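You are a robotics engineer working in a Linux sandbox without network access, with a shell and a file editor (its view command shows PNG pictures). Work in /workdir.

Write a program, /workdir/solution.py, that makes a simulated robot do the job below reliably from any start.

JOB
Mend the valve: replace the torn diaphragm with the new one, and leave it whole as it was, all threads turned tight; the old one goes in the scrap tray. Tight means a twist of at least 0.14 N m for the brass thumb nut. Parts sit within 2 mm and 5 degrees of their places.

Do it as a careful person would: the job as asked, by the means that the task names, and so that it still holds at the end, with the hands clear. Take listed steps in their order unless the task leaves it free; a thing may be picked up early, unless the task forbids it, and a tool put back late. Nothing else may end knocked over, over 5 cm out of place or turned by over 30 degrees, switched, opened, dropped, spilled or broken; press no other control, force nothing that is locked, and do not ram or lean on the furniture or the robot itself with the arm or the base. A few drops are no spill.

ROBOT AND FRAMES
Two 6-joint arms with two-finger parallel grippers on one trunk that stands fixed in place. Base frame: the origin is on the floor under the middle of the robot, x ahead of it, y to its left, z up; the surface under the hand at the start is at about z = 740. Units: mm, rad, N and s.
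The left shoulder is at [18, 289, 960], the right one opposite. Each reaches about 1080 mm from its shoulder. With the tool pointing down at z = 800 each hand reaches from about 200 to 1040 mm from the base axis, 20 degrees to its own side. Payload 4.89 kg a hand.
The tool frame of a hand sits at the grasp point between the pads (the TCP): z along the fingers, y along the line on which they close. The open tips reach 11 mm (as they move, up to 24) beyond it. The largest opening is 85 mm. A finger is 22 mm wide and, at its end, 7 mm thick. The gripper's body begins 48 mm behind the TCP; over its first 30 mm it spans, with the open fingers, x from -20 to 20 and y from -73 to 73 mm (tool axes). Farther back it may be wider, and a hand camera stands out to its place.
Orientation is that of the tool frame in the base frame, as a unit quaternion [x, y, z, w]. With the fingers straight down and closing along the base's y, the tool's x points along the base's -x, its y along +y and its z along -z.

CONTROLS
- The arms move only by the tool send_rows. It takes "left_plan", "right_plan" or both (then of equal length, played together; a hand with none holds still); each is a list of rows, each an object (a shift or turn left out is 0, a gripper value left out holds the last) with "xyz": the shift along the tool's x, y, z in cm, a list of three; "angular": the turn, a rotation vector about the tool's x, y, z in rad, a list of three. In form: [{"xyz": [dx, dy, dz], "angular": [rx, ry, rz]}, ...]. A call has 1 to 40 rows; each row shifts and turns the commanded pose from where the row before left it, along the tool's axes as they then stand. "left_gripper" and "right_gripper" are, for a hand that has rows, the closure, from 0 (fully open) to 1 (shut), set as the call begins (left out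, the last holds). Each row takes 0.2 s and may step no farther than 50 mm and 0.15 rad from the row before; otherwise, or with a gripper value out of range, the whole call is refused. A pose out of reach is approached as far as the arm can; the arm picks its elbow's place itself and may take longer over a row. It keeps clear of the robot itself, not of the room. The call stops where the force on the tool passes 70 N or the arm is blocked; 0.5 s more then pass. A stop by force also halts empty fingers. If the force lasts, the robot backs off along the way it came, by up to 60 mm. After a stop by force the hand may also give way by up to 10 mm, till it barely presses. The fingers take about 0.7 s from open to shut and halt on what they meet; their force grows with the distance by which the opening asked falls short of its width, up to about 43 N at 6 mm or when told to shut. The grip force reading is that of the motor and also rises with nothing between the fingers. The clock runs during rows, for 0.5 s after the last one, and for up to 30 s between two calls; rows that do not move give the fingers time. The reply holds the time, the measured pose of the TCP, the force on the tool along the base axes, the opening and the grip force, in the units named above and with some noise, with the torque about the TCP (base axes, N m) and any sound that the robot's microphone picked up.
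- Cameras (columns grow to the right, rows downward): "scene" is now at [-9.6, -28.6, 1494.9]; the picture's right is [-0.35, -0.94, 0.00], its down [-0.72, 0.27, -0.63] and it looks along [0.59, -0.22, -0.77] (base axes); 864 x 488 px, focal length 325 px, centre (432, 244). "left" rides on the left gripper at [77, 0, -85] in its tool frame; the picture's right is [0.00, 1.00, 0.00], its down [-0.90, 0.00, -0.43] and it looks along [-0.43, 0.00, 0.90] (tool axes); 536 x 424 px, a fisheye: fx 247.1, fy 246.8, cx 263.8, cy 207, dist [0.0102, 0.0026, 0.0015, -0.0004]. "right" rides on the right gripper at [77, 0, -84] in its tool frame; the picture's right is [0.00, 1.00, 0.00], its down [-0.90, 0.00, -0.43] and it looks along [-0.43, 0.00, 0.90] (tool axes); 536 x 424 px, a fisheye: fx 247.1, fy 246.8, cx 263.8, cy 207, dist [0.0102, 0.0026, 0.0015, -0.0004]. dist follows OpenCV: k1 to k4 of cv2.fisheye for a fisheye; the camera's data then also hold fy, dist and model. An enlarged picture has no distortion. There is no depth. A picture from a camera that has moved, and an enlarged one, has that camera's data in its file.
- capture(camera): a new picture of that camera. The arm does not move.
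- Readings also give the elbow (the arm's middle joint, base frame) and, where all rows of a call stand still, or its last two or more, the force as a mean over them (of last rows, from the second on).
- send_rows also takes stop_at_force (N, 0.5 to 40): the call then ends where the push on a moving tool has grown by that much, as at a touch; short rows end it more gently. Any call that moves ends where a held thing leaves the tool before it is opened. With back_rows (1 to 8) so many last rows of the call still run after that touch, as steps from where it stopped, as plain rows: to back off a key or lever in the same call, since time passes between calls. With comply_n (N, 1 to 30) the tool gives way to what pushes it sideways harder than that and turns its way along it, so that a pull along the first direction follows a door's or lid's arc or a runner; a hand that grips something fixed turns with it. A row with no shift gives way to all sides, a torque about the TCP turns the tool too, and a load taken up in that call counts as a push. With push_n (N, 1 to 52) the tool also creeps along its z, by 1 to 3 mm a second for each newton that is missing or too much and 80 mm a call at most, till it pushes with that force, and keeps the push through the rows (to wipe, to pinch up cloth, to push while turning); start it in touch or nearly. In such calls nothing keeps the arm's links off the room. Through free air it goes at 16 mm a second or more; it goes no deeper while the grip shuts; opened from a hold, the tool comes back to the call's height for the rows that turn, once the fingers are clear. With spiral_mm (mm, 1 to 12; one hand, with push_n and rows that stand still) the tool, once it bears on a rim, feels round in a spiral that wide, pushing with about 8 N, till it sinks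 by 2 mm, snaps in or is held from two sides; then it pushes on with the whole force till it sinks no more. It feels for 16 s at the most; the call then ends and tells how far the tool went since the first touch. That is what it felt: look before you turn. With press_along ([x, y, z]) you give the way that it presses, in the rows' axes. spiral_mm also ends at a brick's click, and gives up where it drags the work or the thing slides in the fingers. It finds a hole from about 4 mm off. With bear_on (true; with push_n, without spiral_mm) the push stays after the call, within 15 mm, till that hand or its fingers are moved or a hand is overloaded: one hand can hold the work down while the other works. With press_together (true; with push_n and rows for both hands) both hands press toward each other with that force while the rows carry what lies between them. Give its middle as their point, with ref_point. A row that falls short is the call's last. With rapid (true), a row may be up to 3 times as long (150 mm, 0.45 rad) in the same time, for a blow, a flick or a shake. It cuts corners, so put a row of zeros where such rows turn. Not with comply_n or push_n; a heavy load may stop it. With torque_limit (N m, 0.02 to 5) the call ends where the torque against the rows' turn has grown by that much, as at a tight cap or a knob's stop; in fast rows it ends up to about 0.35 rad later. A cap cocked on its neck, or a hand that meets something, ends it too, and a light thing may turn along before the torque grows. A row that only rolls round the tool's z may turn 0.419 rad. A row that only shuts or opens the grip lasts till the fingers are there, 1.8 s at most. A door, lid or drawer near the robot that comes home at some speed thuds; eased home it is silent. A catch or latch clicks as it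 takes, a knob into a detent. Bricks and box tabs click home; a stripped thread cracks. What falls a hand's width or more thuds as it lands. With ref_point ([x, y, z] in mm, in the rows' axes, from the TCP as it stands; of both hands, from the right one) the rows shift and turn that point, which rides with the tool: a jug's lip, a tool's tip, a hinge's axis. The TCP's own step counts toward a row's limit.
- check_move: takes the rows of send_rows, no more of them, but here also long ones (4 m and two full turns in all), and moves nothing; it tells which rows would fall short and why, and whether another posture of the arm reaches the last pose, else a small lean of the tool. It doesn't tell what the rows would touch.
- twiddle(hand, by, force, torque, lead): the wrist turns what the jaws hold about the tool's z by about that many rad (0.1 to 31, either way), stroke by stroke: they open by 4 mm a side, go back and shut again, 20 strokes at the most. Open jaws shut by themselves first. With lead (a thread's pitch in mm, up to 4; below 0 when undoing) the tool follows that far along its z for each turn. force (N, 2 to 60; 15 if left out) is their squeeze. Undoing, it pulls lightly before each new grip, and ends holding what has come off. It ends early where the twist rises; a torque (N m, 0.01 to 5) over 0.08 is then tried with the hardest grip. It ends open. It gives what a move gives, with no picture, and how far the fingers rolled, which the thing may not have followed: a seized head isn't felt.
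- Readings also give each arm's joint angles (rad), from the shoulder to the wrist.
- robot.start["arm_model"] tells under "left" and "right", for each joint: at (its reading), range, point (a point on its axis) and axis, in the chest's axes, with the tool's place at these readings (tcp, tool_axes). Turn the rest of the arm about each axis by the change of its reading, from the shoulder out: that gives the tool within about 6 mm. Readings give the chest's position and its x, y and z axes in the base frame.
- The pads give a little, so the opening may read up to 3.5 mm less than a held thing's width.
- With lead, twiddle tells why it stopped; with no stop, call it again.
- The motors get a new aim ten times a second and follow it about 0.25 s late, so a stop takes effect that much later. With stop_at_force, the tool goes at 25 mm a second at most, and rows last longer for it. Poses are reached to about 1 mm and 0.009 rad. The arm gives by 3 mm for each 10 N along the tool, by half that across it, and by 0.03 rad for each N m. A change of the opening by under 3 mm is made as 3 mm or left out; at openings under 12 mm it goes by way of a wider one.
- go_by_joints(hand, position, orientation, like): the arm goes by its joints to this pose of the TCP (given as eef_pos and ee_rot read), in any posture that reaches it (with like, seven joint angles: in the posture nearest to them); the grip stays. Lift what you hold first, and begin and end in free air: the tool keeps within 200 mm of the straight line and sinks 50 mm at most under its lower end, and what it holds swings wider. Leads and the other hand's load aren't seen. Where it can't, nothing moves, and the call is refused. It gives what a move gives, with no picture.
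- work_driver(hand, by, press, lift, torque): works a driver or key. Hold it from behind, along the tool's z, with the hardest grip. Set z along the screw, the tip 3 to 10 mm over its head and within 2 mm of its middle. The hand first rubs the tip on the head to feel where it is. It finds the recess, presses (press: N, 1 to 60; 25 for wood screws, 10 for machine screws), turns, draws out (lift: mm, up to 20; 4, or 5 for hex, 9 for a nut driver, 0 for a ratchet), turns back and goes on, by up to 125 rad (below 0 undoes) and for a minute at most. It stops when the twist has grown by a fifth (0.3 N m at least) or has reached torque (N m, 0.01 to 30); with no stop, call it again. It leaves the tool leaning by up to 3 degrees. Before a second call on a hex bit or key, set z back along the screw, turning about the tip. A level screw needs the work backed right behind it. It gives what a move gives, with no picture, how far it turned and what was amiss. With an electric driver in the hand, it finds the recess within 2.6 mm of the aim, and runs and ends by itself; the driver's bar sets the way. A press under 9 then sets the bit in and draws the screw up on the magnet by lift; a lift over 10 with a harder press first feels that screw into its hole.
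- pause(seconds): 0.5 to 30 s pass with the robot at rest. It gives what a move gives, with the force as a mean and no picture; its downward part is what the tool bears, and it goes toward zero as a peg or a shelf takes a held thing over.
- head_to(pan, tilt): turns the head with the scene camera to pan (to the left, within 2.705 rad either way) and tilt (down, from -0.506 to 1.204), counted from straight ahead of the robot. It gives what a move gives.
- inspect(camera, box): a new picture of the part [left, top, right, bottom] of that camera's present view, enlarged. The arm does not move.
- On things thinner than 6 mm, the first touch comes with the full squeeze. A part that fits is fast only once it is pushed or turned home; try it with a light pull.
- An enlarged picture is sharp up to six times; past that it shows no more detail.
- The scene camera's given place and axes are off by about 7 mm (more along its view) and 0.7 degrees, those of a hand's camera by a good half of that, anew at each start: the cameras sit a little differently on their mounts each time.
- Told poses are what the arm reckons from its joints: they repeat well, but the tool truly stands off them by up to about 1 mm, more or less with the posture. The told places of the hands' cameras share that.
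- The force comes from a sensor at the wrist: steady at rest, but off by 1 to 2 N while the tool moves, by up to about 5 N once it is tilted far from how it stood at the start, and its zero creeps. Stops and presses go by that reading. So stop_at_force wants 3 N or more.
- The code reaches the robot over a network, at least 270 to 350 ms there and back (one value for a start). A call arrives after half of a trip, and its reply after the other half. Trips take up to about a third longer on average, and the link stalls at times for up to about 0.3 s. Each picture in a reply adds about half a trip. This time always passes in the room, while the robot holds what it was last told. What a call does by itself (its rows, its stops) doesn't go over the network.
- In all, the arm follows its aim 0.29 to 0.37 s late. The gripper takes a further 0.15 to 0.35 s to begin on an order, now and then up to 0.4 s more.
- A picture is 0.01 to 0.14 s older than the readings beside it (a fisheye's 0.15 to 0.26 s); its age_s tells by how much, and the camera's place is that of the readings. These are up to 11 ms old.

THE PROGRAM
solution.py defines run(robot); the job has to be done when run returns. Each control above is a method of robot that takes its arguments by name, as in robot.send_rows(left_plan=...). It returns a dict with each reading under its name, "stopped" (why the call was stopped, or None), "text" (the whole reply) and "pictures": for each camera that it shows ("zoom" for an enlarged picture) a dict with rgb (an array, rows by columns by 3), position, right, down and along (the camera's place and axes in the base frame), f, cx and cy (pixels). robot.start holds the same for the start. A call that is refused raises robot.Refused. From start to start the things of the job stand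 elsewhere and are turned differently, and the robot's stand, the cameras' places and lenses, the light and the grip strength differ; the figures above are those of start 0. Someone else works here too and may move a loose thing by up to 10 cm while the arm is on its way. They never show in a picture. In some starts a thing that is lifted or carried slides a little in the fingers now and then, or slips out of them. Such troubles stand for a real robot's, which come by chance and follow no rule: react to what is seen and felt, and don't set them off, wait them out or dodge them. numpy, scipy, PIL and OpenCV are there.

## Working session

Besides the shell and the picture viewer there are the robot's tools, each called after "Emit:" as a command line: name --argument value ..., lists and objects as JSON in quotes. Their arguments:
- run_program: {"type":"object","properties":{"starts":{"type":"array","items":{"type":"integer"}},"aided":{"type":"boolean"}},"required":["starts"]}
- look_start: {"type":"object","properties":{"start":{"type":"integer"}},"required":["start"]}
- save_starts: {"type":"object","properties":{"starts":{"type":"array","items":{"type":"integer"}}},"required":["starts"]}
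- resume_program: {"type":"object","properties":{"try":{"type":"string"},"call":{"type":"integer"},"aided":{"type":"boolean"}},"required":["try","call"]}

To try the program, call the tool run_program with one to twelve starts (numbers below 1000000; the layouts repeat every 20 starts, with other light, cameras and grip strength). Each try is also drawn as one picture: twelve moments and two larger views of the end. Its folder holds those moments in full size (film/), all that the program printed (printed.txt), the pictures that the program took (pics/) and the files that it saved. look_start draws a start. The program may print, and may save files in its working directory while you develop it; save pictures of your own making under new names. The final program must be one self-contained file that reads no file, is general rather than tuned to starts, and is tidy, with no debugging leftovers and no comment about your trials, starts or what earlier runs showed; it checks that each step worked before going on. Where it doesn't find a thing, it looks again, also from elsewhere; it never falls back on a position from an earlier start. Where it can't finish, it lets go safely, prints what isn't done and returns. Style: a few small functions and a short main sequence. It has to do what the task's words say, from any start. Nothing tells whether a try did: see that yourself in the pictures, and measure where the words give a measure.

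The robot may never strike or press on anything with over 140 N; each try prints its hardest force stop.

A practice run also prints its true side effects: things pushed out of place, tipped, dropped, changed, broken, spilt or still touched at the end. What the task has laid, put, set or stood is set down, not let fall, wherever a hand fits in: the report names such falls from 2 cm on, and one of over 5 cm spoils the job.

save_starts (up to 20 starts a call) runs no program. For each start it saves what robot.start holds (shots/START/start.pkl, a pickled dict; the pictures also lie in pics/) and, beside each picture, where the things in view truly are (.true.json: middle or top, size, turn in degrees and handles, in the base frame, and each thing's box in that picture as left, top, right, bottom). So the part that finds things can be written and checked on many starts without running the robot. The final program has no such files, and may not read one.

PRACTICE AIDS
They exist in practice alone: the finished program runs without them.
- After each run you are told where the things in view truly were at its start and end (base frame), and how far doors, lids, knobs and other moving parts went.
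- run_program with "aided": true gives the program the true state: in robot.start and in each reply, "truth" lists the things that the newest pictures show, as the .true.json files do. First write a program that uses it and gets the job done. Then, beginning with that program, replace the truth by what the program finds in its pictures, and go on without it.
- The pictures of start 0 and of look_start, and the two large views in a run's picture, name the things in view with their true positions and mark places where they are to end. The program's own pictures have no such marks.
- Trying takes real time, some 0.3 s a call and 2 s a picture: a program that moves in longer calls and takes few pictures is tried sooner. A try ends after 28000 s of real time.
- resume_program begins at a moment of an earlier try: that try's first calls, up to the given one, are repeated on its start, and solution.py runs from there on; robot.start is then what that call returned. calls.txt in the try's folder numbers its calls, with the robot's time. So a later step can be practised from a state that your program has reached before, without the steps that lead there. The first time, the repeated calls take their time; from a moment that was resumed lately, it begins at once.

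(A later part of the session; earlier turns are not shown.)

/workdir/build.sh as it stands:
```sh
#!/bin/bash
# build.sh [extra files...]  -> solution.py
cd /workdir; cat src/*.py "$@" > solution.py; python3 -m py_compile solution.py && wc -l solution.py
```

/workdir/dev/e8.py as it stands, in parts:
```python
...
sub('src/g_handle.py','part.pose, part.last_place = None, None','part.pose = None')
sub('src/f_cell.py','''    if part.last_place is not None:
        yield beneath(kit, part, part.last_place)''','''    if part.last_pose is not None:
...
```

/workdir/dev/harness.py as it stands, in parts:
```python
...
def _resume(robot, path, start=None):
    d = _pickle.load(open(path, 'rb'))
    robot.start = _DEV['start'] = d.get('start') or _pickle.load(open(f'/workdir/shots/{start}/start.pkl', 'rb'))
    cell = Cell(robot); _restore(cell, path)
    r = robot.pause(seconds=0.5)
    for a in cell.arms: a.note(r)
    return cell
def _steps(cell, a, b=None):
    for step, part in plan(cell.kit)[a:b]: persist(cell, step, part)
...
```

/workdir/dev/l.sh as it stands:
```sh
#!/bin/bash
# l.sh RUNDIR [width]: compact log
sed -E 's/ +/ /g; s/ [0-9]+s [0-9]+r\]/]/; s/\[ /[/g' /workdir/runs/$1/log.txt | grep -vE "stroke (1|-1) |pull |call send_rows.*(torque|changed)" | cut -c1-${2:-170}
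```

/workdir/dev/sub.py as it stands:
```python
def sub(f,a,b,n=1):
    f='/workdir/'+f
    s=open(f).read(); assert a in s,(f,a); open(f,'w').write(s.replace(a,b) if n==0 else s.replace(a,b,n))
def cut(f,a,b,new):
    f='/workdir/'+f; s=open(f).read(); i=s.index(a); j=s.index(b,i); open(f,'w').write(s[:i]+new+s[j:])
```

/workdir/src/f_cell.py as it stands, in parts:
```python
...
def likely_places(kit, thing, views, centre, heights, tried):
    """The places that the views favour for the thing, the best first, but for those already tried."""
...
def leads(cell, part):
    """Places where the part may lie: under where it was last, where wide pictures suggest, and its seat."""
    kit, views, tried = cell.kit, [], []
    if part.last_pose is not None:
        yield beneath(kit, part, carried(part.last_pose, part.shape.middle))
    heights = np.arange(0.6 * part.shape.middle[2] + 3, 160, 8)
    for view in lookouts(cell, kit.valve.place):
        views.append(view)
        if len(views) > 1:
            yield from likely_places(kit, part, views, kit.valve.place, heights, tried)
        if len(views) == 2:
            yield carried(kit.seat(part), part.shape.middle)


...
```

View /workdir/pics/a.png

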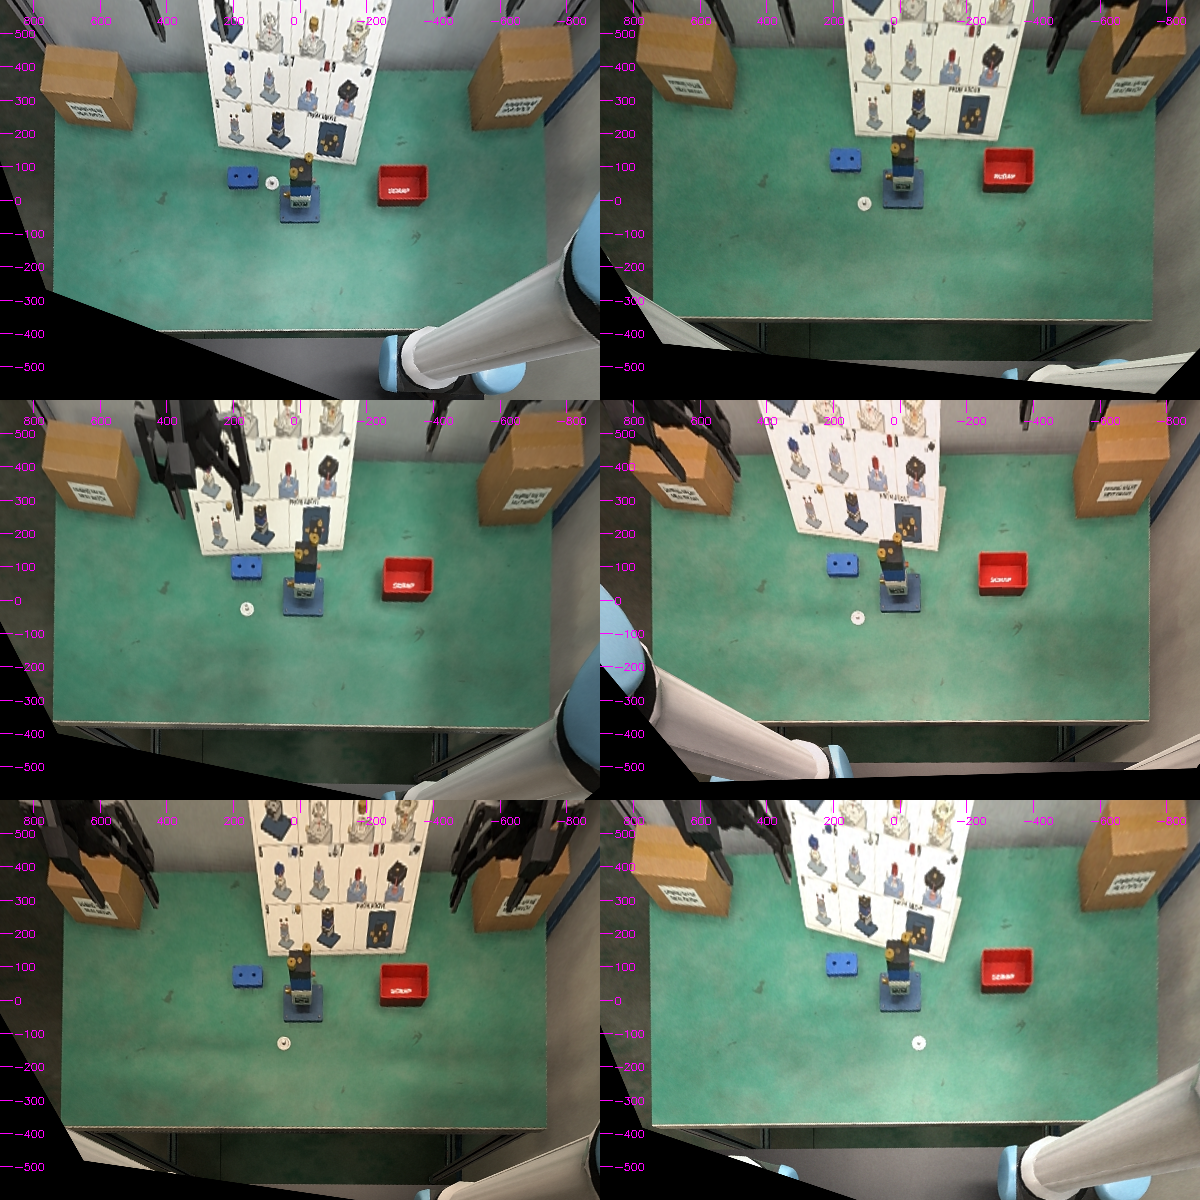

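```bash
cd /workdir && dev/l.sh 043_start214 400 | sed -n '/^\[520\] recog/,/===== look/p' | cut -c1-190; dev/l.sh 043_start222 400 | sed -n '/^\[556\] recog/,/===== put_on/p' | cut -c1-190; cd dev; python3 - <<'EOF'
from sub import *
sub('src/f_cell.py','''    heights = np.arange(0.6 * part.shape.middle[2] + 3, 160, 8)
''','''    heights = np.arange(0.6 * part.shape.middle[2] + 3, 160, 8)
    middle = kit.valve.place - (55, 0, 0)  # of the free bench between the leaflet and the front edge
''')
sub('src/f_cell.py','likely_places(kit, part, views, kit.valve.place, heights, tried)','likely_places(kit, part, views, middle, heights, tried)')
EOF
cat > s_x.py <<'EOF'
def _scenario(robot):
    cell = _resume(robot, '/workdir/runs/043_start223/state_484.pkl')
    _steps(cell, 13, 17)
EOF
cd ..; ./build.sh dev/harness.py dev/s_x.py
```

```text
[520] recognise air cylinder [590.29 172.88 757.96] at [596.5 184.07 754.89] tilt 0.2 yaw 57.5 | err [-0.5 0.07 -0.11] tilt 0 yaw -33.0 agree [0.87 0.88] ov81
[520] grasp air cylinder left [591.86 187.03 763.62] [-32.49 0. 0. ] 56
[524] confirm air cylinder 1 at [596.69 184.1 754.89] tilt 0.0 yaw 57.6 | err [-0.31 0.1 -0.11] tilt 0 yaw -33.0 True agree [1. 0.95] ov82
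[526] take air cylinder [-0.31 -0. 8.51] lean -0.2 o 56.0
[532] hold air cylinder [-0.27 -0. 8.62] lean -0.2 err [-0.99 -0.31 0.6 ] tilt 0 yaw -90.0 True agree [0.88 0.88] ov83
[536] lower air cylinder 4.95 xy [0.69 -0.48] F [-0.3 0.7 -0.8]
[537] call send_rows left [669.1 50.2 849.6] F [2.8, -3.4, 0.1] o 56.0 
[538] call send_rows left [670.6 49.9 849.2] F [-0.7, 0.9, -0.7] o 56.0 stopped in row 2 (left hand): it sank and bears again, or is held from 
[539] call send_rows left [669.3 49.8 849.3] F [1.1, 0.5, -1.8] o 56.0 stopped in row 2 (left hand): it sank and bears again, or is held from 
[540] call send_rows left [670.7 49.9 849. ] F [-1.2, 0.7, -1.4] o 56.0 stopped in row 2 (left hand): it sank and bears again, or is held from 
[540] insert raised the air cylinder does not go into its seat
[540] PRINT Trying again: the air cylinder does not go into its seat.
[546] hold air cylinder [-0.42 -0. 12.19] lean -0.5 err [-0.9 -1.22 0.5 ] tilt 0 yaw -90.0 True agree [0.88 0.87] ov84
[548] lower air cylinder -0.46 xy [0.08 -0.1 ] F [-0.3 0.7 -1.9]
[553] confirm air cylinder 1 at [610.04 184. 755.23] tilt 0.0 yaw 0.0 | err [0.04 -1. 0.23] tilt 0 yaw -90.0 True agree [0.98 0.88] ov85
[565] recognise air cylinder [610.03 189.5 755.23] at [610.07 184.17 755.11] tilt 0.1 yaw 0.1 | err [0.07 -0.83 0.11] tilt 0 yaw -90.0 agree [0.86 0.87] ov88
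[565] grasp air cylinder left [610.05 189.67 763.84] [-89.87 0. 0. ] 56
[569] confirm air cylinder 1 at [609.98 184.16 755.11] tilt 0.0 yaw 0.1 | err [-0.02 -0.84 0.11] tilt 0 yaw -90.0 True agree [0.98 0.79] ov89
[571] take air cylinder [-0.12 -0. 8.09] lean 0.6 o 56.0
[579] hold air cylinder [-0.7 -0. 13.31] lean -0.3 err [-0.57 -0.42 -0.09] tilt 1 yaw -90.0 True agree [0.86 0.87] ov90
[583] lower air cylinder -0.54 xy [-0.21 0.16] F [-0.7 -1.2 5.6]
[583] inserted at [669.83 43.88 837.23] tilt 0.0 yaw 0.1 | err [-0.17 -1.12 0.23] tilt 0 yaw -90.0
[593] confirm air cylinder 2 at [669.47 44.25 837.2 ] tilt 0.2 yaw -0.1 | err [-0.53 -0.75 0.2 ] tilt 0 yaw -90.0 True agree [0.99 0.88] ov92
[593] ===== put_in air cylinder at [669.47 44.25 837.2 ] tilt 0.2 yaw -0.1 | err [-0.53 -0.75 0.2 ] tilt 0 yaw -90.0
[601] confirm stroke sleeve 2 at [669.46 49.25 852.73] tilt 0.5 yaw -1.2 | err [-0.54 -0.75 0.73] tilt 1 yaw -127.0 True agree [0.96 0.81] ov94
[601] ===== look_into air cylinder at [669.47 44.25 837.2 ] tilt 0.2 yaw -0.1 | err [-0.53 -0.75 0.2 ] tilt 0 yaw -90.0
[556] recognise stroke sleeve [432.94 173.76 752.01] at [433.07 173.86 752.35] tilt 102.7 yaw 166.7 | err [0.07 -0.14 0.35] tilt 102 yaw 104.0 agree [0.95 0.65] ov88
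[556] grasp stroke sleeve left [442.38 167.13 773.38] [-21.49 -43.17 20.26] 33
[561] confirm stroke sleeve 1 at [433.4 173.68 752.35] tilt 102.7 yaw 169.4 | err [0.4 -0.32 0.35] tilt 102 yaw 104.0 True agree [0.97 0.81] ov89
[563] take stroke sleeve [22.79 0. 8.21] lean 58.3 o 32.8
[569] piston in True 1 [0.69 0.74] -23.3 at [539.91 70.27 810.69] tilt 2.0 yaw -155.6 | err [-0.09 0.27 2.69] tilt 1 yaw 58.0
[569] hold stroke sleeve [22.92 -0. 7.79] lean 57.7 err [-0.03 -0.79 0.5 ] tilt 0 yaw 49.0 True agree [0.69 0.74] ov90
[571] lower stroke sleeve -0.02 xy [-0.23 0.35] F [3. 1.4 -4. ]
[586] piston in True 3 [0.85 0.7 ] -25.3 at [540.84 70.16 761.69] tilt 0.2 yaw 78.9 | err [-0.16 0.16 0.69] tilt 0 yaw 59.0
[586] recognise stroke sleeve [539.94 70.11 751.15] at [540.96 70.72 775.52] tilt 1.4 yaw 70.0 | err [-0.04 -0.28 0.52] tilt 2 yaw 50.0 agree [0.94 0.85] ov93
[586] ===== look_into air cylinder at [620.63 -56.16 837.44] tilt 0.3 yaw 0.2 | err [0.63 -0.16 0.44] tilt 0 yaw -90.0
[586] ===== put_in piston None
[586] grasp stroke sleeve left [540.96 70.72 800.87] [-30. 0. 0.] 22
[590] confirm stroke sleeve 1 at [541.1 70.92 775.52] tilt 0.0 yaw 1.0 | err [0.1 -0.08 0.52] tilt 2 yaw 50.0 True agree [0.89 0.92] ov94
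[592] take stroke sleeve [1.01 0. 25.28] lean 0.0 o 21.6
[598] piston in False 1 [0.79 0.26] 0.0 at [620.1 -50.93 908.97] tilt 2.8 yaw 0.1 | err [0.1 0.07 -0.03] tilt 1 yaw 58.0
[598] hold stroke sleeve [0.44 0. 25.71] lean -1.9 err [0.33 -0.29 0.04] tilt 2 yaw 49.0 True agree [0.79 0.26] ov95
[603] piston in False 1 [0.26 0.21] 0.0 at [539.27 50.51 782.09] tilt 1.6 yaw 0.1 | err [-6.73 5.51 -2.91] tilt 28 yaw 52.0
[603] hold stroke sleeve [1.02 -0. 27.13] lean 0.1 err [-1.79 0.84 -3.95] tilt 25 yaw 39.0 True agree [0.26 0.21] ov96
[604] lower stroke sleeve 18.82 xy [0.93 -0.46] F [-0.8 -0.6 0.4]
[604] PRINT Trying again: the stroke sleeve does not come to rest where it should.
[610] piston in False 1 [0.29 0.14] 0.0 at [579.36 89.67 780.77] tilt 2.4 yaw 0.1 | err [-7.64 4.67 -5.23] tilt 26 yaw 52.0
[610] hold stroke sleeve [0.64 0. 26.59] lean 0.1 err [-2.38 0.83 -2.9 ] tilt 23 yaw 39.0 True agree [0.29 0.14] ov97
[611] lower stroke sleeve 19.47 xy [0.06 0.05] F [-0.2 -0.7 -0.7]
[626] piston in True 3 [0.91 0.75] -24.3 at [585.18 89.16 758.61] tilt 41.2 yaw 100.1 | err [0.18 0.16 0.61] tilt 42 yaw 52.0
[626] recognise stroke sleeve [580.13 89.6 751.21] at [579.1 95.07 768.31] tilt 38.2 yaw 97.5 | err [0.1 0.07 0.31] tilt 38 yaw 42.0 agree [0.94 0.92] ov100
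[626] grasp stroke sleeve left [568.19 105.05 788.88] [-42.44 -35. 0. ] 22
[630] confirm stroke sleeve 1 at [578.91 95.13 768.31] tilt 38.2 yaw 137.5 | err [-0.09 0.13 0.31] tilt 38 yaw 42.0 True agree [0.97 0.09] ov101
[632] take stroke sleeve [-0.83 0. 26.18] lean 3.3 o 21.6
[638] piston in True 1 [0.83 0.46] -24.9 at [620.73 -51.86 907.59] tilt 3.9 yaw 120.5 | err [0.73 -0.86 -0.41] tilt 4 yaw 39.0
[638] hold stroke sleeve [-1.18 -0. 26.49] lean 2.7 err [0.41 -0.68 0.03] tilt 0 yaw 23.0 True agree [0.83 0.46] ov102
[642] lower stroke sleeve 5.40 xy [-0.25 -0.16] F [0.2 -0.8 0.2]
[643] call send_rows left [620.2 -51.8 878.4] F [0.7, 0.0, 5.3] o 20.5 
[643] inserted at [620.16 -50.4 852.68] tilt 0.0 yaw 120.2 | err [0.16 0.6 -0.32] tilt 2 yaw 9.0
[653] confirm stroke sleeve 2 at [619.9 -50.07 853.74] tilt 1.0 yaw 118.5 | err [-0.1 -0.07 0.74] tilt 1 yaw 9.0 True agree [0.93 0.82] ov104
[653] ===== put_on_piston stroke sleeve at [619.9 -50.07 853.74] tilt 1.0 yaw 118.5 | err [-0.1 -0.07 0.74] tilt 1 yaw 9.0
1762 solution.py
```

Emit:
resume_program --try "043_start223" --call 484 --aided true

```text
start 223: the program ran to its end; ended at 1279 s after 133 calls; force stops 0; side effects: none; picture: runs/044_start223/film.png
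truly, at the start (base frame, mm): new diaphragm middle [639.0, 114.0, 747.0], turned -178.0 degrees; guide plate middle [670.0, 0.0, 816.0], turned -90.0 degrees; air cylinder middle [670.0, -6.0, 837.0], turned -90.0 degrees; valve cover middle [670.0, 0.0, 862.0], turned -90.0 degrees; brass thumb nut middle [651.0, 19.0, 879.0], turned -90.0 degrees; brass thumb nut middle [689.0, -19.0, 879.0], turned -90.0 degrees; scrap top [720.0, -300.0, 744.0], turned -90.0 degrees; scrap tray middle [720.0, -300.0, 757.0], turned -90.0 degrees
truly, at the end (base frame, mm): guide plate middle [671.0, 0.0, 816.0], turned -90.0 degrees; air cylinder middle [670.0, -5.0, 837.0], turned -90.0 degrees; valve cover middle [670.0, 0.0, 862.0], turned -90.0 degrees; brass thumb nut middle [550.0, -20.0, 747.0], turned -71.0 degrees; brass thumb nut middle [550.0, 40.0, 747.0], turned -72.0 degrees; torn diaphragm middle [720.0, -300.0, 751.0], turned -90.0 degrees; scrap top [720.0, -300.0, 744.0], turned -90.0 degrees; leaflet middle [927.0, -71.0, 873.0], turned -92.0 degrees; scrap tray middle [720.0, -300.0, 757.0], turned -90.0 degrees
```

```bash
cd /workdir && ls src dev && wc -l src/*.py && grep -n "shows_piston_in" -r src
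```

```text
dev:
bench_ext.py
bench_rec.py
e1.py
e10.py
e2.py
e3.py
e4.py
e5.py
e6.py
e7.py
e8.py
e9.py
final_v1.py
fitdims.py
harness.py
l.sh
lib0.py
mount0.npy
mount29.npy
mount4.npy
p1.py
p2.py
p3.py
p4.py
p5.py
pair1.py
pair2.py
redo.py
s_189.py
s_drop.py
s_dump.py
s_flip.py
s_r.py
s_short.py
s_sp.py
s_spill.py
s_survey.py
s_tq.py
s_x.py
sheet.py
slips.py
src_v1
sub.py
sum.sh
t1.py
t10.py
t11.py
t12.py
t13.py
t14.py
t15.py
t16.py
t17.py
t2.py
t3.py
t4.py
t5.py
t6.py
t7.py
t8.py
t9.py
vt.py

src:
a_head.py
b_shapes.py
c_models.py
d_vision.py
e_arm.py
f_cell.py
g_handle.py
h_job.py
  110 src/a_head.py
  131 src/b_shapes.py
  168 src/c_models.py
  217 src/d_vision.py
  164 src/e_arm.py
  320 src/f_cell.py
  437 src/g_handle.py
  114 src/h_job.py
 1661 total
src/f_cell.py:203:def shows_piston_in(kit, views, sleeve_pose):
src/f_cell.py:239:        pose = next((twin for twin in (pose, flipped(part, pose)) if shows_piston_in(kit, views, twin)), pose)
src/f_cell.py:316:                shows_piston_in(kit, views, pose)
```

```bash
cd /workdir && cat src/a_head.py src/b_shapes.py src/c_models.py
```

```text
"""Replace the diaphragm of the DV-12 dosing valve.

The hand cameras find each thing by fitting a model of it to their pictures. Every part is
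looked at before it is gripped, in the hand before it is fitted, and after it is let go; one
that is missing or has slipped is searched for and picked up again.

Lengths are in mm, and poses are 4x4 matrices in the robot's base frame.
"""
from collections import namedtuple
from contextlib import suppress
from functools import lru_cache
from itertools import product

import cv2
import numpy as np
from scipy.optimize import least_squares
from scipy.spatial.transform import Rotation

BENCH = 740.0
BENCH_MIDDLE = np.array([680.0, 0.0, BENCH])  # straight ahead, where the search for the valve begins
UP = np.array([0.0, 0.0, 1.0])


class Trouble(Exception):
    """A step went wrong and may be tried again."""


class Stuck(Exception):
    """The job cannot go on."""


# ---------------------------------------------------------------- poses

def pose_at(place=(0, 0, 0), turn=(0, 0, 0)):
    """The pose with that origin, turned by that rotation vector."""
    pose = np.eye(4)
    pose[:3, :3] = Rotation.from_rotvec(turn).as_matrix()
    pose[:3, 3] = place
    return pose


def turned(place, yaw=0.0, pitch=0.0, roll=0.0):
    pose = pose_at(place)
    pose[:3, :3] = Rotation.from_euler("ZYX", [yaw, pitch, roll]).as_matrix()
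    return pose


def spun(pose, angle):
    return pose @ pose_at(turn=(0, 0, angle))


def shifted(pose, by):
    return pose_at(by) @ pose


def at_least(pose, height):
    return shifted(pose, max(0.0, height - pose[2, 3]) * UP)


def carried(pose, points):
    """Points of the pose's own frame, in the frame that the pose is given in."""
    return np.asarray(points, float) @ pose[:3, :3].T + pose[:3, 3]


def local(pose, points):
    return (np.asarray(points, float) - pose[:3, 3]) @ pose[:3, :3]


def nudged(pose, step, axes, pivot):
    """The pose shifted by step[:3] and turned about its point pivot by step[3:], along the axes."""
    out = pose_at(turn=axes @ step[3:]) @ pose
    return shifted(out, carried(pose, pivot) - carried(out, pivot) + axes @ step[:3])


def yaw_of(pose):
    return np.arctan2(pose[1, 0] - pose[0, 1], pose[0, 0] + pose[1, 1])


def tilt_of(pose):
    return np.arccos(np.clip(pose[2, 2], -1, 1))


def bearing(way):
    return np.arctan2(way[1], way[0])


def wrapped(angle):
    return (angle + np.pi) % (2 * np.pi) - np.pi


def gap(a, b):
    """The level distance between two places."""
    return np.hypot(a[0] - b[0], a[1] - b[1])


def is_near(a, b, shift, turn):
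    change = np.linalg.inv(a) @ b
    return np.linalg.norm(change[:3, 3]) < shift and Rotation.from_matrix(change[:3, :3]).magnitude() < turn


def lattice(halves, step):
    """Points at that spacing in a box round the origin."""
    ticks = [np.arange(-round(half / step), round(half / step) + 1) * step for half in halves]
    return np.stack(np.meshgrid(*ticks), -1).reshape(-1, 3)


def circle(count):
    return np.arange(count) * 2 * np.pi / count


# ---------------------------------------------------------------- shapes

# An upright prism with rounded corners. Its colour is a name, None if unknown, or HOLE
# for a cut-out. The edges of one that is not edged are not looked for in pictures.
Prism = namedtuple("Prism", "half_x half_y corner low high colour x y edged", defaults=(0, 0, True))
HOLE = "hole"


def disc(diameter, low, high, colour, x=0, y=0, edged=True):
    return Prism(diameter / 2, diameter / 2, diameter / 2, low, high, colour, x, y, edged)


def bevelled(prism, by):
    """The prism with its rims broken, as a narrower one and a shorter one."""
    return [prism._replace(half_x=prism.half_x - by, half_y=prism.half_y - by, corner=prism.corner - by),
            prism._replace(low=prism.low + by, high=prism.high - by)]


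def prism_distance(prism, points, longer=0.0):
    dx = np.abs(points[..., 0] - prism.x) - prism.half_x + prism.corner
    dy = np.abs(points[..., 1] - prism.y) - prism.half_y + prism.corner
    side = np.hypot(np.maximum(dx, 0), np.maximum(dy, 0)) + np.minimum(np.maximum(dx, dy), 0)
    end = np.maximum(prism.low - points[..., 2], points[..., 2] - prism.high)
    return np.maximum(side - prism.corner, end - longer)


def outline(prism):
    """Points about evenly spread round a prism, and the outward normals there."""
    inset = np.array([prism.half_x, prism.half_y]) - prism.corner
    arcs = []
    for quarter, signs in zip(circle(4), [(1, 1), (-1, 1), (-1, -1), (1, -1)]):
        angles = quarter + np.linspace(0, np.pi / 2, 12)
        arcs.append(prism.corner * np.c_[np.cos(angles), np.sin(angles)] + inset * signs)
    ring = np.vstack(arcs + [arcs[0][:1]]) + [prism.x, prism.y]
    run = np.r_[0, np.cumsum(np.linalg.norm(np.diff(ring, axis=0), axis=1))]
    ticks = np.linspace(0, run[-1], int(np.clip(run[-1] / 2, 20, 100)), endpoint=False)
    points = np.c_[np.interp(ticks, run, ring[:, 0]), np.interp(ticks, run, ring[:, 1])]
    along = np.roll(points, -1, 0) - np.roll(points, 1, 0)
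    along /= np.linalg.norm(along, axis=1, keepdims=True)
    return points, np.c_[along[:, 1], -along[:, 0]]


def at_height(points, z):
    return np.c_[points, np.broadcast_to(z, len(points))]


def filling(prism, step):
    """Points that fill a prism, its faces included."""
    spans = [(prism.x - prism.half_x, prism.x + prism.half_x),
             (prism.y - prism.half_y, prism.y + prism.half_y), (prism.low, prism.high)]
    ticks = [np.linspace(a, b, int(np.ceil((b - a) / step)) + 1) for a, b in spans]
    points = np.stack(np.meshgrid(*ticks), -1).reshape(-1, 3)
    return points[prism_distance(prism, points) < 0.2 * step]


class Shape:
    """A rigid thing made of prisms."""

    def __init__(self, *prisms):
        self.prisms = prisms
        self.solids = [p for p in prisms if p.colour != HOLE]
        self.holes = [p for p in prisms if p.colour == HOLE]
        self.rings = [(p, *outline(p)) for p in prisms]
        self.rims = [(p, np.vstack([at_height(ring, p.low), at_height(ring, p.high)]))
                     for p, ring, _ in self.rings if p.colour != HOLE]
        self.hull = np.vstack([rim for _, rim in self.rims])
        faces = [z for p in self.solids if p.colour for z in (p.low, p.high)]
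        self.middle = (min(faces) + max(faces)) / 2 * UP
        self.radius = np.linalg.norm(self.hull - self.middle, axis=1).max()

    def distance(self, points):
        far = np.min([prism_distance(p, points) for p in self.solids], axis=0)
        for hole in self.holes:
            far = np.maximum(far, -prism_distance(hole, points, longer=0.5))
        return far

    def edges(self, eye):
        """Points on the rims and on the side contours as seen from eye, with their directions."""
        points, ways = [], []
        for p, ring, normal in self.rings:
            if not p.edged:
                continue
            for z in (p.low, p.high):
                points.append(at_height(ring, z))
                ways.append(at_height(normal[:, ::-1] * [-1, 1], 0))
            facing = np.einsum("ij,ij->i", eye[:2] - ring, normal) > 0
            for k in np.flatnonzero((facing != np.roll(facing, 1)) & (p.colour != HOLE)):
                heights = np.arange(p.low + 1, p.high - 0.5, 2)
                points.append(at_height(np.tile(ring[k], (len(heights), 1)), heights))
                ways.append(np.tile(UP, (len(heights), 1)))
        return np.vstack(points), np.vstack(ways)

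    @lru_cache(None)
    def core(self):
        """Points well inside the thing."""
        points = np.vstack([filling(p, self.radius / 12) for p in self.solids])
        return points[self.distance(points) < -1]

    @lru_cache(None)
    def skin(self):
        """Points on the bare faces, and the name of the colour at each."""
        found, colours = [], []
        for p, ring, normal in self.rings:
            if p.colour in (HOLE, None):
                continue
            ring, normal, centre = ring[::4], normal[::4], np.array([p.x, p.y])
            faces = [(at_height(ring, (p.low + p.high) / 2), at_height(normal, 0))]
            for (z, outward), share in product([(p.low, -UP), (p.high, UP)], (0.4, 0.65, 0.88)):
                faces.append((at_height(centre + (ring - centre) * share, z), outward))
            for points, outward in faces:
                bare = (self.distance(points + 0.3 * outward) > 0) & (self.distance(points - 0.3 * outward) < 0)
                found.append(points[bare])
                colours += [p.colour] * bare.sum()
        return np.vstack(found), np.array(colours)


def in_sight(eye, points, bodies):
    """Which points no body (shape, pose) hides from the eye."""
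    length = np.linalg.norm(eye - points, axis=1, keepdims=True)
    way = (eye - points) / length
    steps = np.minimum(np.r_[0.6, 1.2, 2:12:2, 12:60:4, 60:170:7], length)
    trail = points[:, None] + steps[..., None] * way[:, None]
    free = np.ones(len(points), bool)
    for shape, pose in bodies:
        aside = np.linalg.norm(np.cross(carried(pose, shape.middle) - points, way), axis=1)
        near = free & (aside < shape.radius)
        if near.any():
            free[near] = shape.distance(local(pose, trail[near])).min(axis=1) > -0.15
    return free


# ---------------------------------------------------------------- the things of the job

# A way to hold a part: the point between the pads, the part's width there, how far the tips
# reach past that point, and the directions in which the jaws may close (all in its own frame).
Grip = namedtuple("Grip", "point width depth ways")
STUDS = [(-19, 19), (19, -19)]
STUD_TOP, THREAD_PITCH = 140, 0.8
TRAY_FLOOR = 4
ROUND = circle(24)


class Thing:
    """Something on the bench. stance is how it stands on its spot; its pose is None while unknown."""

    def __init__(self, name, colour, *prisms, stance=np.eye(4)):
        self.name, self.colour, self.shape, self.stance = name, colour, Shape(*prisms), stance
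        self.pose, self.last_pose, self.round = None, None, False

    @property
    def place(self):
        return carried(self.pose, self.shape.middle)

    def lose(self):
        """Its pose is no longer trusted; the search for it will begin where it was."""
        if self.pose is not None:
            self.last_pose, self.pose = self.pose, None


class Part(Thing):
    """A loose part of the valve, with its seat there and the turns in which it fits.

    On its way down it first meets the valve entry mm above its seat, and stops rest mm above it.
    """

    def __init__(self, name, colour, seat, entry, spins, grips, *prisms, rest=0):
        super().__init__(name, colour, *prisms)
        self.seat, self.entry, self.rest, self.spins, self.grips = pose_at(seat), entry, rest, spins, grips
        self.round = spins is ROUND
        self.blocked = []    # tool poses at which the fingers met something unseen
        self.fallen = False  # whether it came to where it lies by a fall


class Sleeve(Part):
    """The stroke sleeve. A piston that is seen to be in it counts to its shape, as it may cling there."""

    def __init__(self, *description):
        super().__init__(*description)
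        self.bare, self.own_grips = self.shape, self.grips

    @property
    def filled(self):
        return self.shape is not self.bare

    def fill(self, piston, depth):
        """Take in the piston, whose foot is that far below the sleeve."""
        prisms = [p._replace(low=p.low - depth, high=p.high - depth, colour=None, edged=False)
                  for p in piston.shape.prisms]
        by_disc = piston.grips[1]
        self.shape = Shape(*self.bare.prisms, *prisms)
        self.grips = [*self.own_grips, by_disc._replace(point=by_disc.point - depth * UP)]

    def empty(self):
        self.shape, self.grips = self.bare, self.own_grips

    def lose(self):
        super().lose()
        self.empty()


def block(high, colour):
    return Prism(28, 28, 4, 0, high, colour)


def stud_holes(diameter, high):
    return [disc(diameter, 0, high, HOLE, x, y) for x, y in STUDS]


def diaphragm(name, colour):
    grips = [Grip((0, 0, 10), 12, 5, ROUND), Grip((0, 0, 1.5), 40, 5, ROUND)]
    return Part(name, colour, (0, 0, 67), 3, ROUND, grips, disc(40, 0, 3, colour), disc(11.6, 3, 13.7, colour))


def thumb_nut(name, x, y):
    return Part(name, "brass", (x, y, 132), 3, ROUND, [Grip((0, 0, 10), 22, 7, ROUND)],
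                *bevelled(disc(21.6, 5, 15, "brass"), 0.65), disc(12, 0, 5, "brass"), disc(5.2, 0, 15, HOLE), rest=5)


class Kit:
    """The valve, its parts, and what else stands on the bench."""

    def __init__(self):
        self.valve = Thing(
            "valve", "slate", Prism(55, 60, 6, 0, 8, "slate", 10.5), Prism(28, 28, 4, 42, 70, "grey"),
            disc(42, 67, 70, HOLE), Prism(5, 24, 1, 8, 66, "slate", 33, 0, False),
            Prism(7, 10, 3, 49, 64, "brass", 0, 38, False), *(disc(5, 70, STUD_TOP, "grey", x, y) for x, y in STUDS))
        self.tray = Thing(
            "scrap tray", "red", Prism(50, 70, 8, 34.5, 35, "red"), Prism(46, 66, 4, 34.6, 35, HOLE),
            Prism(46, 66, 6, 0, 34.5, "red", edged=False), Prism(40, 60, 4, 0, TRAY_FLOOR + 0.2, "red", edged=False),
            Prism(43, 63, 4, TRAY_FLOOR + 0.6, 150, HOLE, edged=False))
        self.rest = Thing("piston rest", "blue", Prism(30, 45, 4, 0, 12, "blue"))
        self.leaflet = Thing(
            "leaflet", "white", Prism(152, 210, 1, -1, 0, "white"), Prism(152, 210, 1, -150, -1, None, edged=False),
            stance=turned((0, 0, 133), 0, -np.pi / 3))
        self.old, self.new = diaphragm("torn diaphragm", "brass"), diaphragm("new diaphragm", "white")
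        self.pad = Part("thrust pad", "brass", (0, 0, 70), 11, ROUND, [Grip((0, 0, 8), 26, 5, ROUND)],
                        *bevelled(disc(26, 0, 14, "brass"), 0.8), disc(13, 0, 10, HOLE))
        self.guide = Part("guide plate", "white", (0, 0, 70), 70, circle(2), [Grip((0, 0, 7), 56, 4, circle(4))],
                          *bevelled(block(12, "white"), 0.7), *stud_holes(6.8, 12), disc(28, 0, 12, HOLE))
        beside_port = [Grip((x, 0, 15), 56, 7, circle(2) + np.pi / 2) for x in (-20, 20)]
        self.cylinder = Part(
            "air cylinder", "blue", (0, 0, 82), 58, circle(1), [Grip((0, 0, 15), 56, 11, circle(2)), *beside_port],
            block(30, "blue"), Prism(5, 5.5, 1, 13, 23, "red", 0, -33.5, False), *stud_holes(6.2, 30),
            disc(34, 10, 30, HOLE), disc(11, 4, 10, HOLE), disc(28, 0, 4, HOLE))
        self.piston = Part(
            "piston", "grey", (0, 0, 84), 18, ROUND, [Grip((0, 0, 37), 12, 5, ROUND), Grip((0, 0, 14.5), 33, 4, ROUND)],
            *bevelled(disc(10, 0, 11, "grey"), 0.9), *bevelled(disc(33, 10, 19, "grey"), 0.9),
            disc(33.4, 13.2, 15.8, "dark"), *bevelled(disc(12, 18, 42, "grey"), 0.9))
        self.sleeve = Sleeve("stroke sleeve", "red", (0, 0, 103), 23, ROUND, [Grip((0, 0, 15), 22, 4, ROUND)],
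                             *bevelled(disc(22, 0, 19, "red"), 0.7), disc(14.4, 0, 19, HOLE))
        self.cover = Part("cover", "dark", (0, 0, 112), 28, circle(2), [Grip((0, 0, 10), 56, 7, circle(4))],
                          block(20, "dark"), disc(12, 20, 20.5, "brass"), *stud_holes(6.2, 20), disc(24, 0, 15, HOLE))
        self.nuts = [thumb_nut(f"{which} thumb nut", x, y) for which, (x, y) in zip(("front", "back"), STUDS)]
        self.stack = [self.old, self.pad, self.guide, self.cylinder, self.piston, self.sleeve, self.cover, *self.nuts]
        self.things = [self.valve, self.tray, self.rest, self.leaflet, self.new, *self.stack]
        self.reversible = [self.guide, self.sleeve]
        self.riders = [self.piston, self.sleeve]  # they stay in the cylinder when it is taken off
        self.shunned = []                         # places on the bench that proved not to be free

    def whole_valve(self):
        """The assembled valve as one thing."""
        prisms = list(self.valve.shape.solids[:4])
        for part in [self.guide, self.cylinder, self.cover, *self.nuts]:
            x, y, z = part.seat[:3, 3]
            kept = part.shape.prisms if part in self.nuts else part.shape.solids
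            prisms += [p._replace(x=p.x + x, y=p.y + y, low=p.low + z, high=p.high + z) for p in kept]
        return Thing("valve", "slate", *prisms)

    def seat(self, part):
        return self.valve.pose @ part.seat

    def place_riders(self):
        carrier = self.cylinder
        for rider in self.riders:
            rider.pose = None if carrier.pose is None else carrier.pose @ np.linalg.inv(carrier.seat) @ rider.seat

    def spill(self):
        """From now on the riders count as parts by themselves, to be looked for near the cylinder."""
        self.place_riders()
        while self.riders:
            self.riders.pop().lose()

    def bodies(self, *but):
        self.place_riders()
        return [(thing.shape, thing.pose) for thing in self.things if thing.pose is not None and thing not in but]

    def room(self, places, *but):
        """How far each place is from the nearest known thing, up to 100 mm."""
        room = np.full(len(places), 100.0)
        for shape, pose in self.bodies(*but):
            near = np.linalg.norm(places - carried(pose, shape.middle), axis=1) < shape.radius + 100
            room[near] = np.minimum(room[near], shape.distance(local(pose, places[near])))
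        return room

    def air(self, places, *but):
        """The same, with the bench."""
        return np.minimum(self.room(places, *but), places[:, 2] - BENCH)
```

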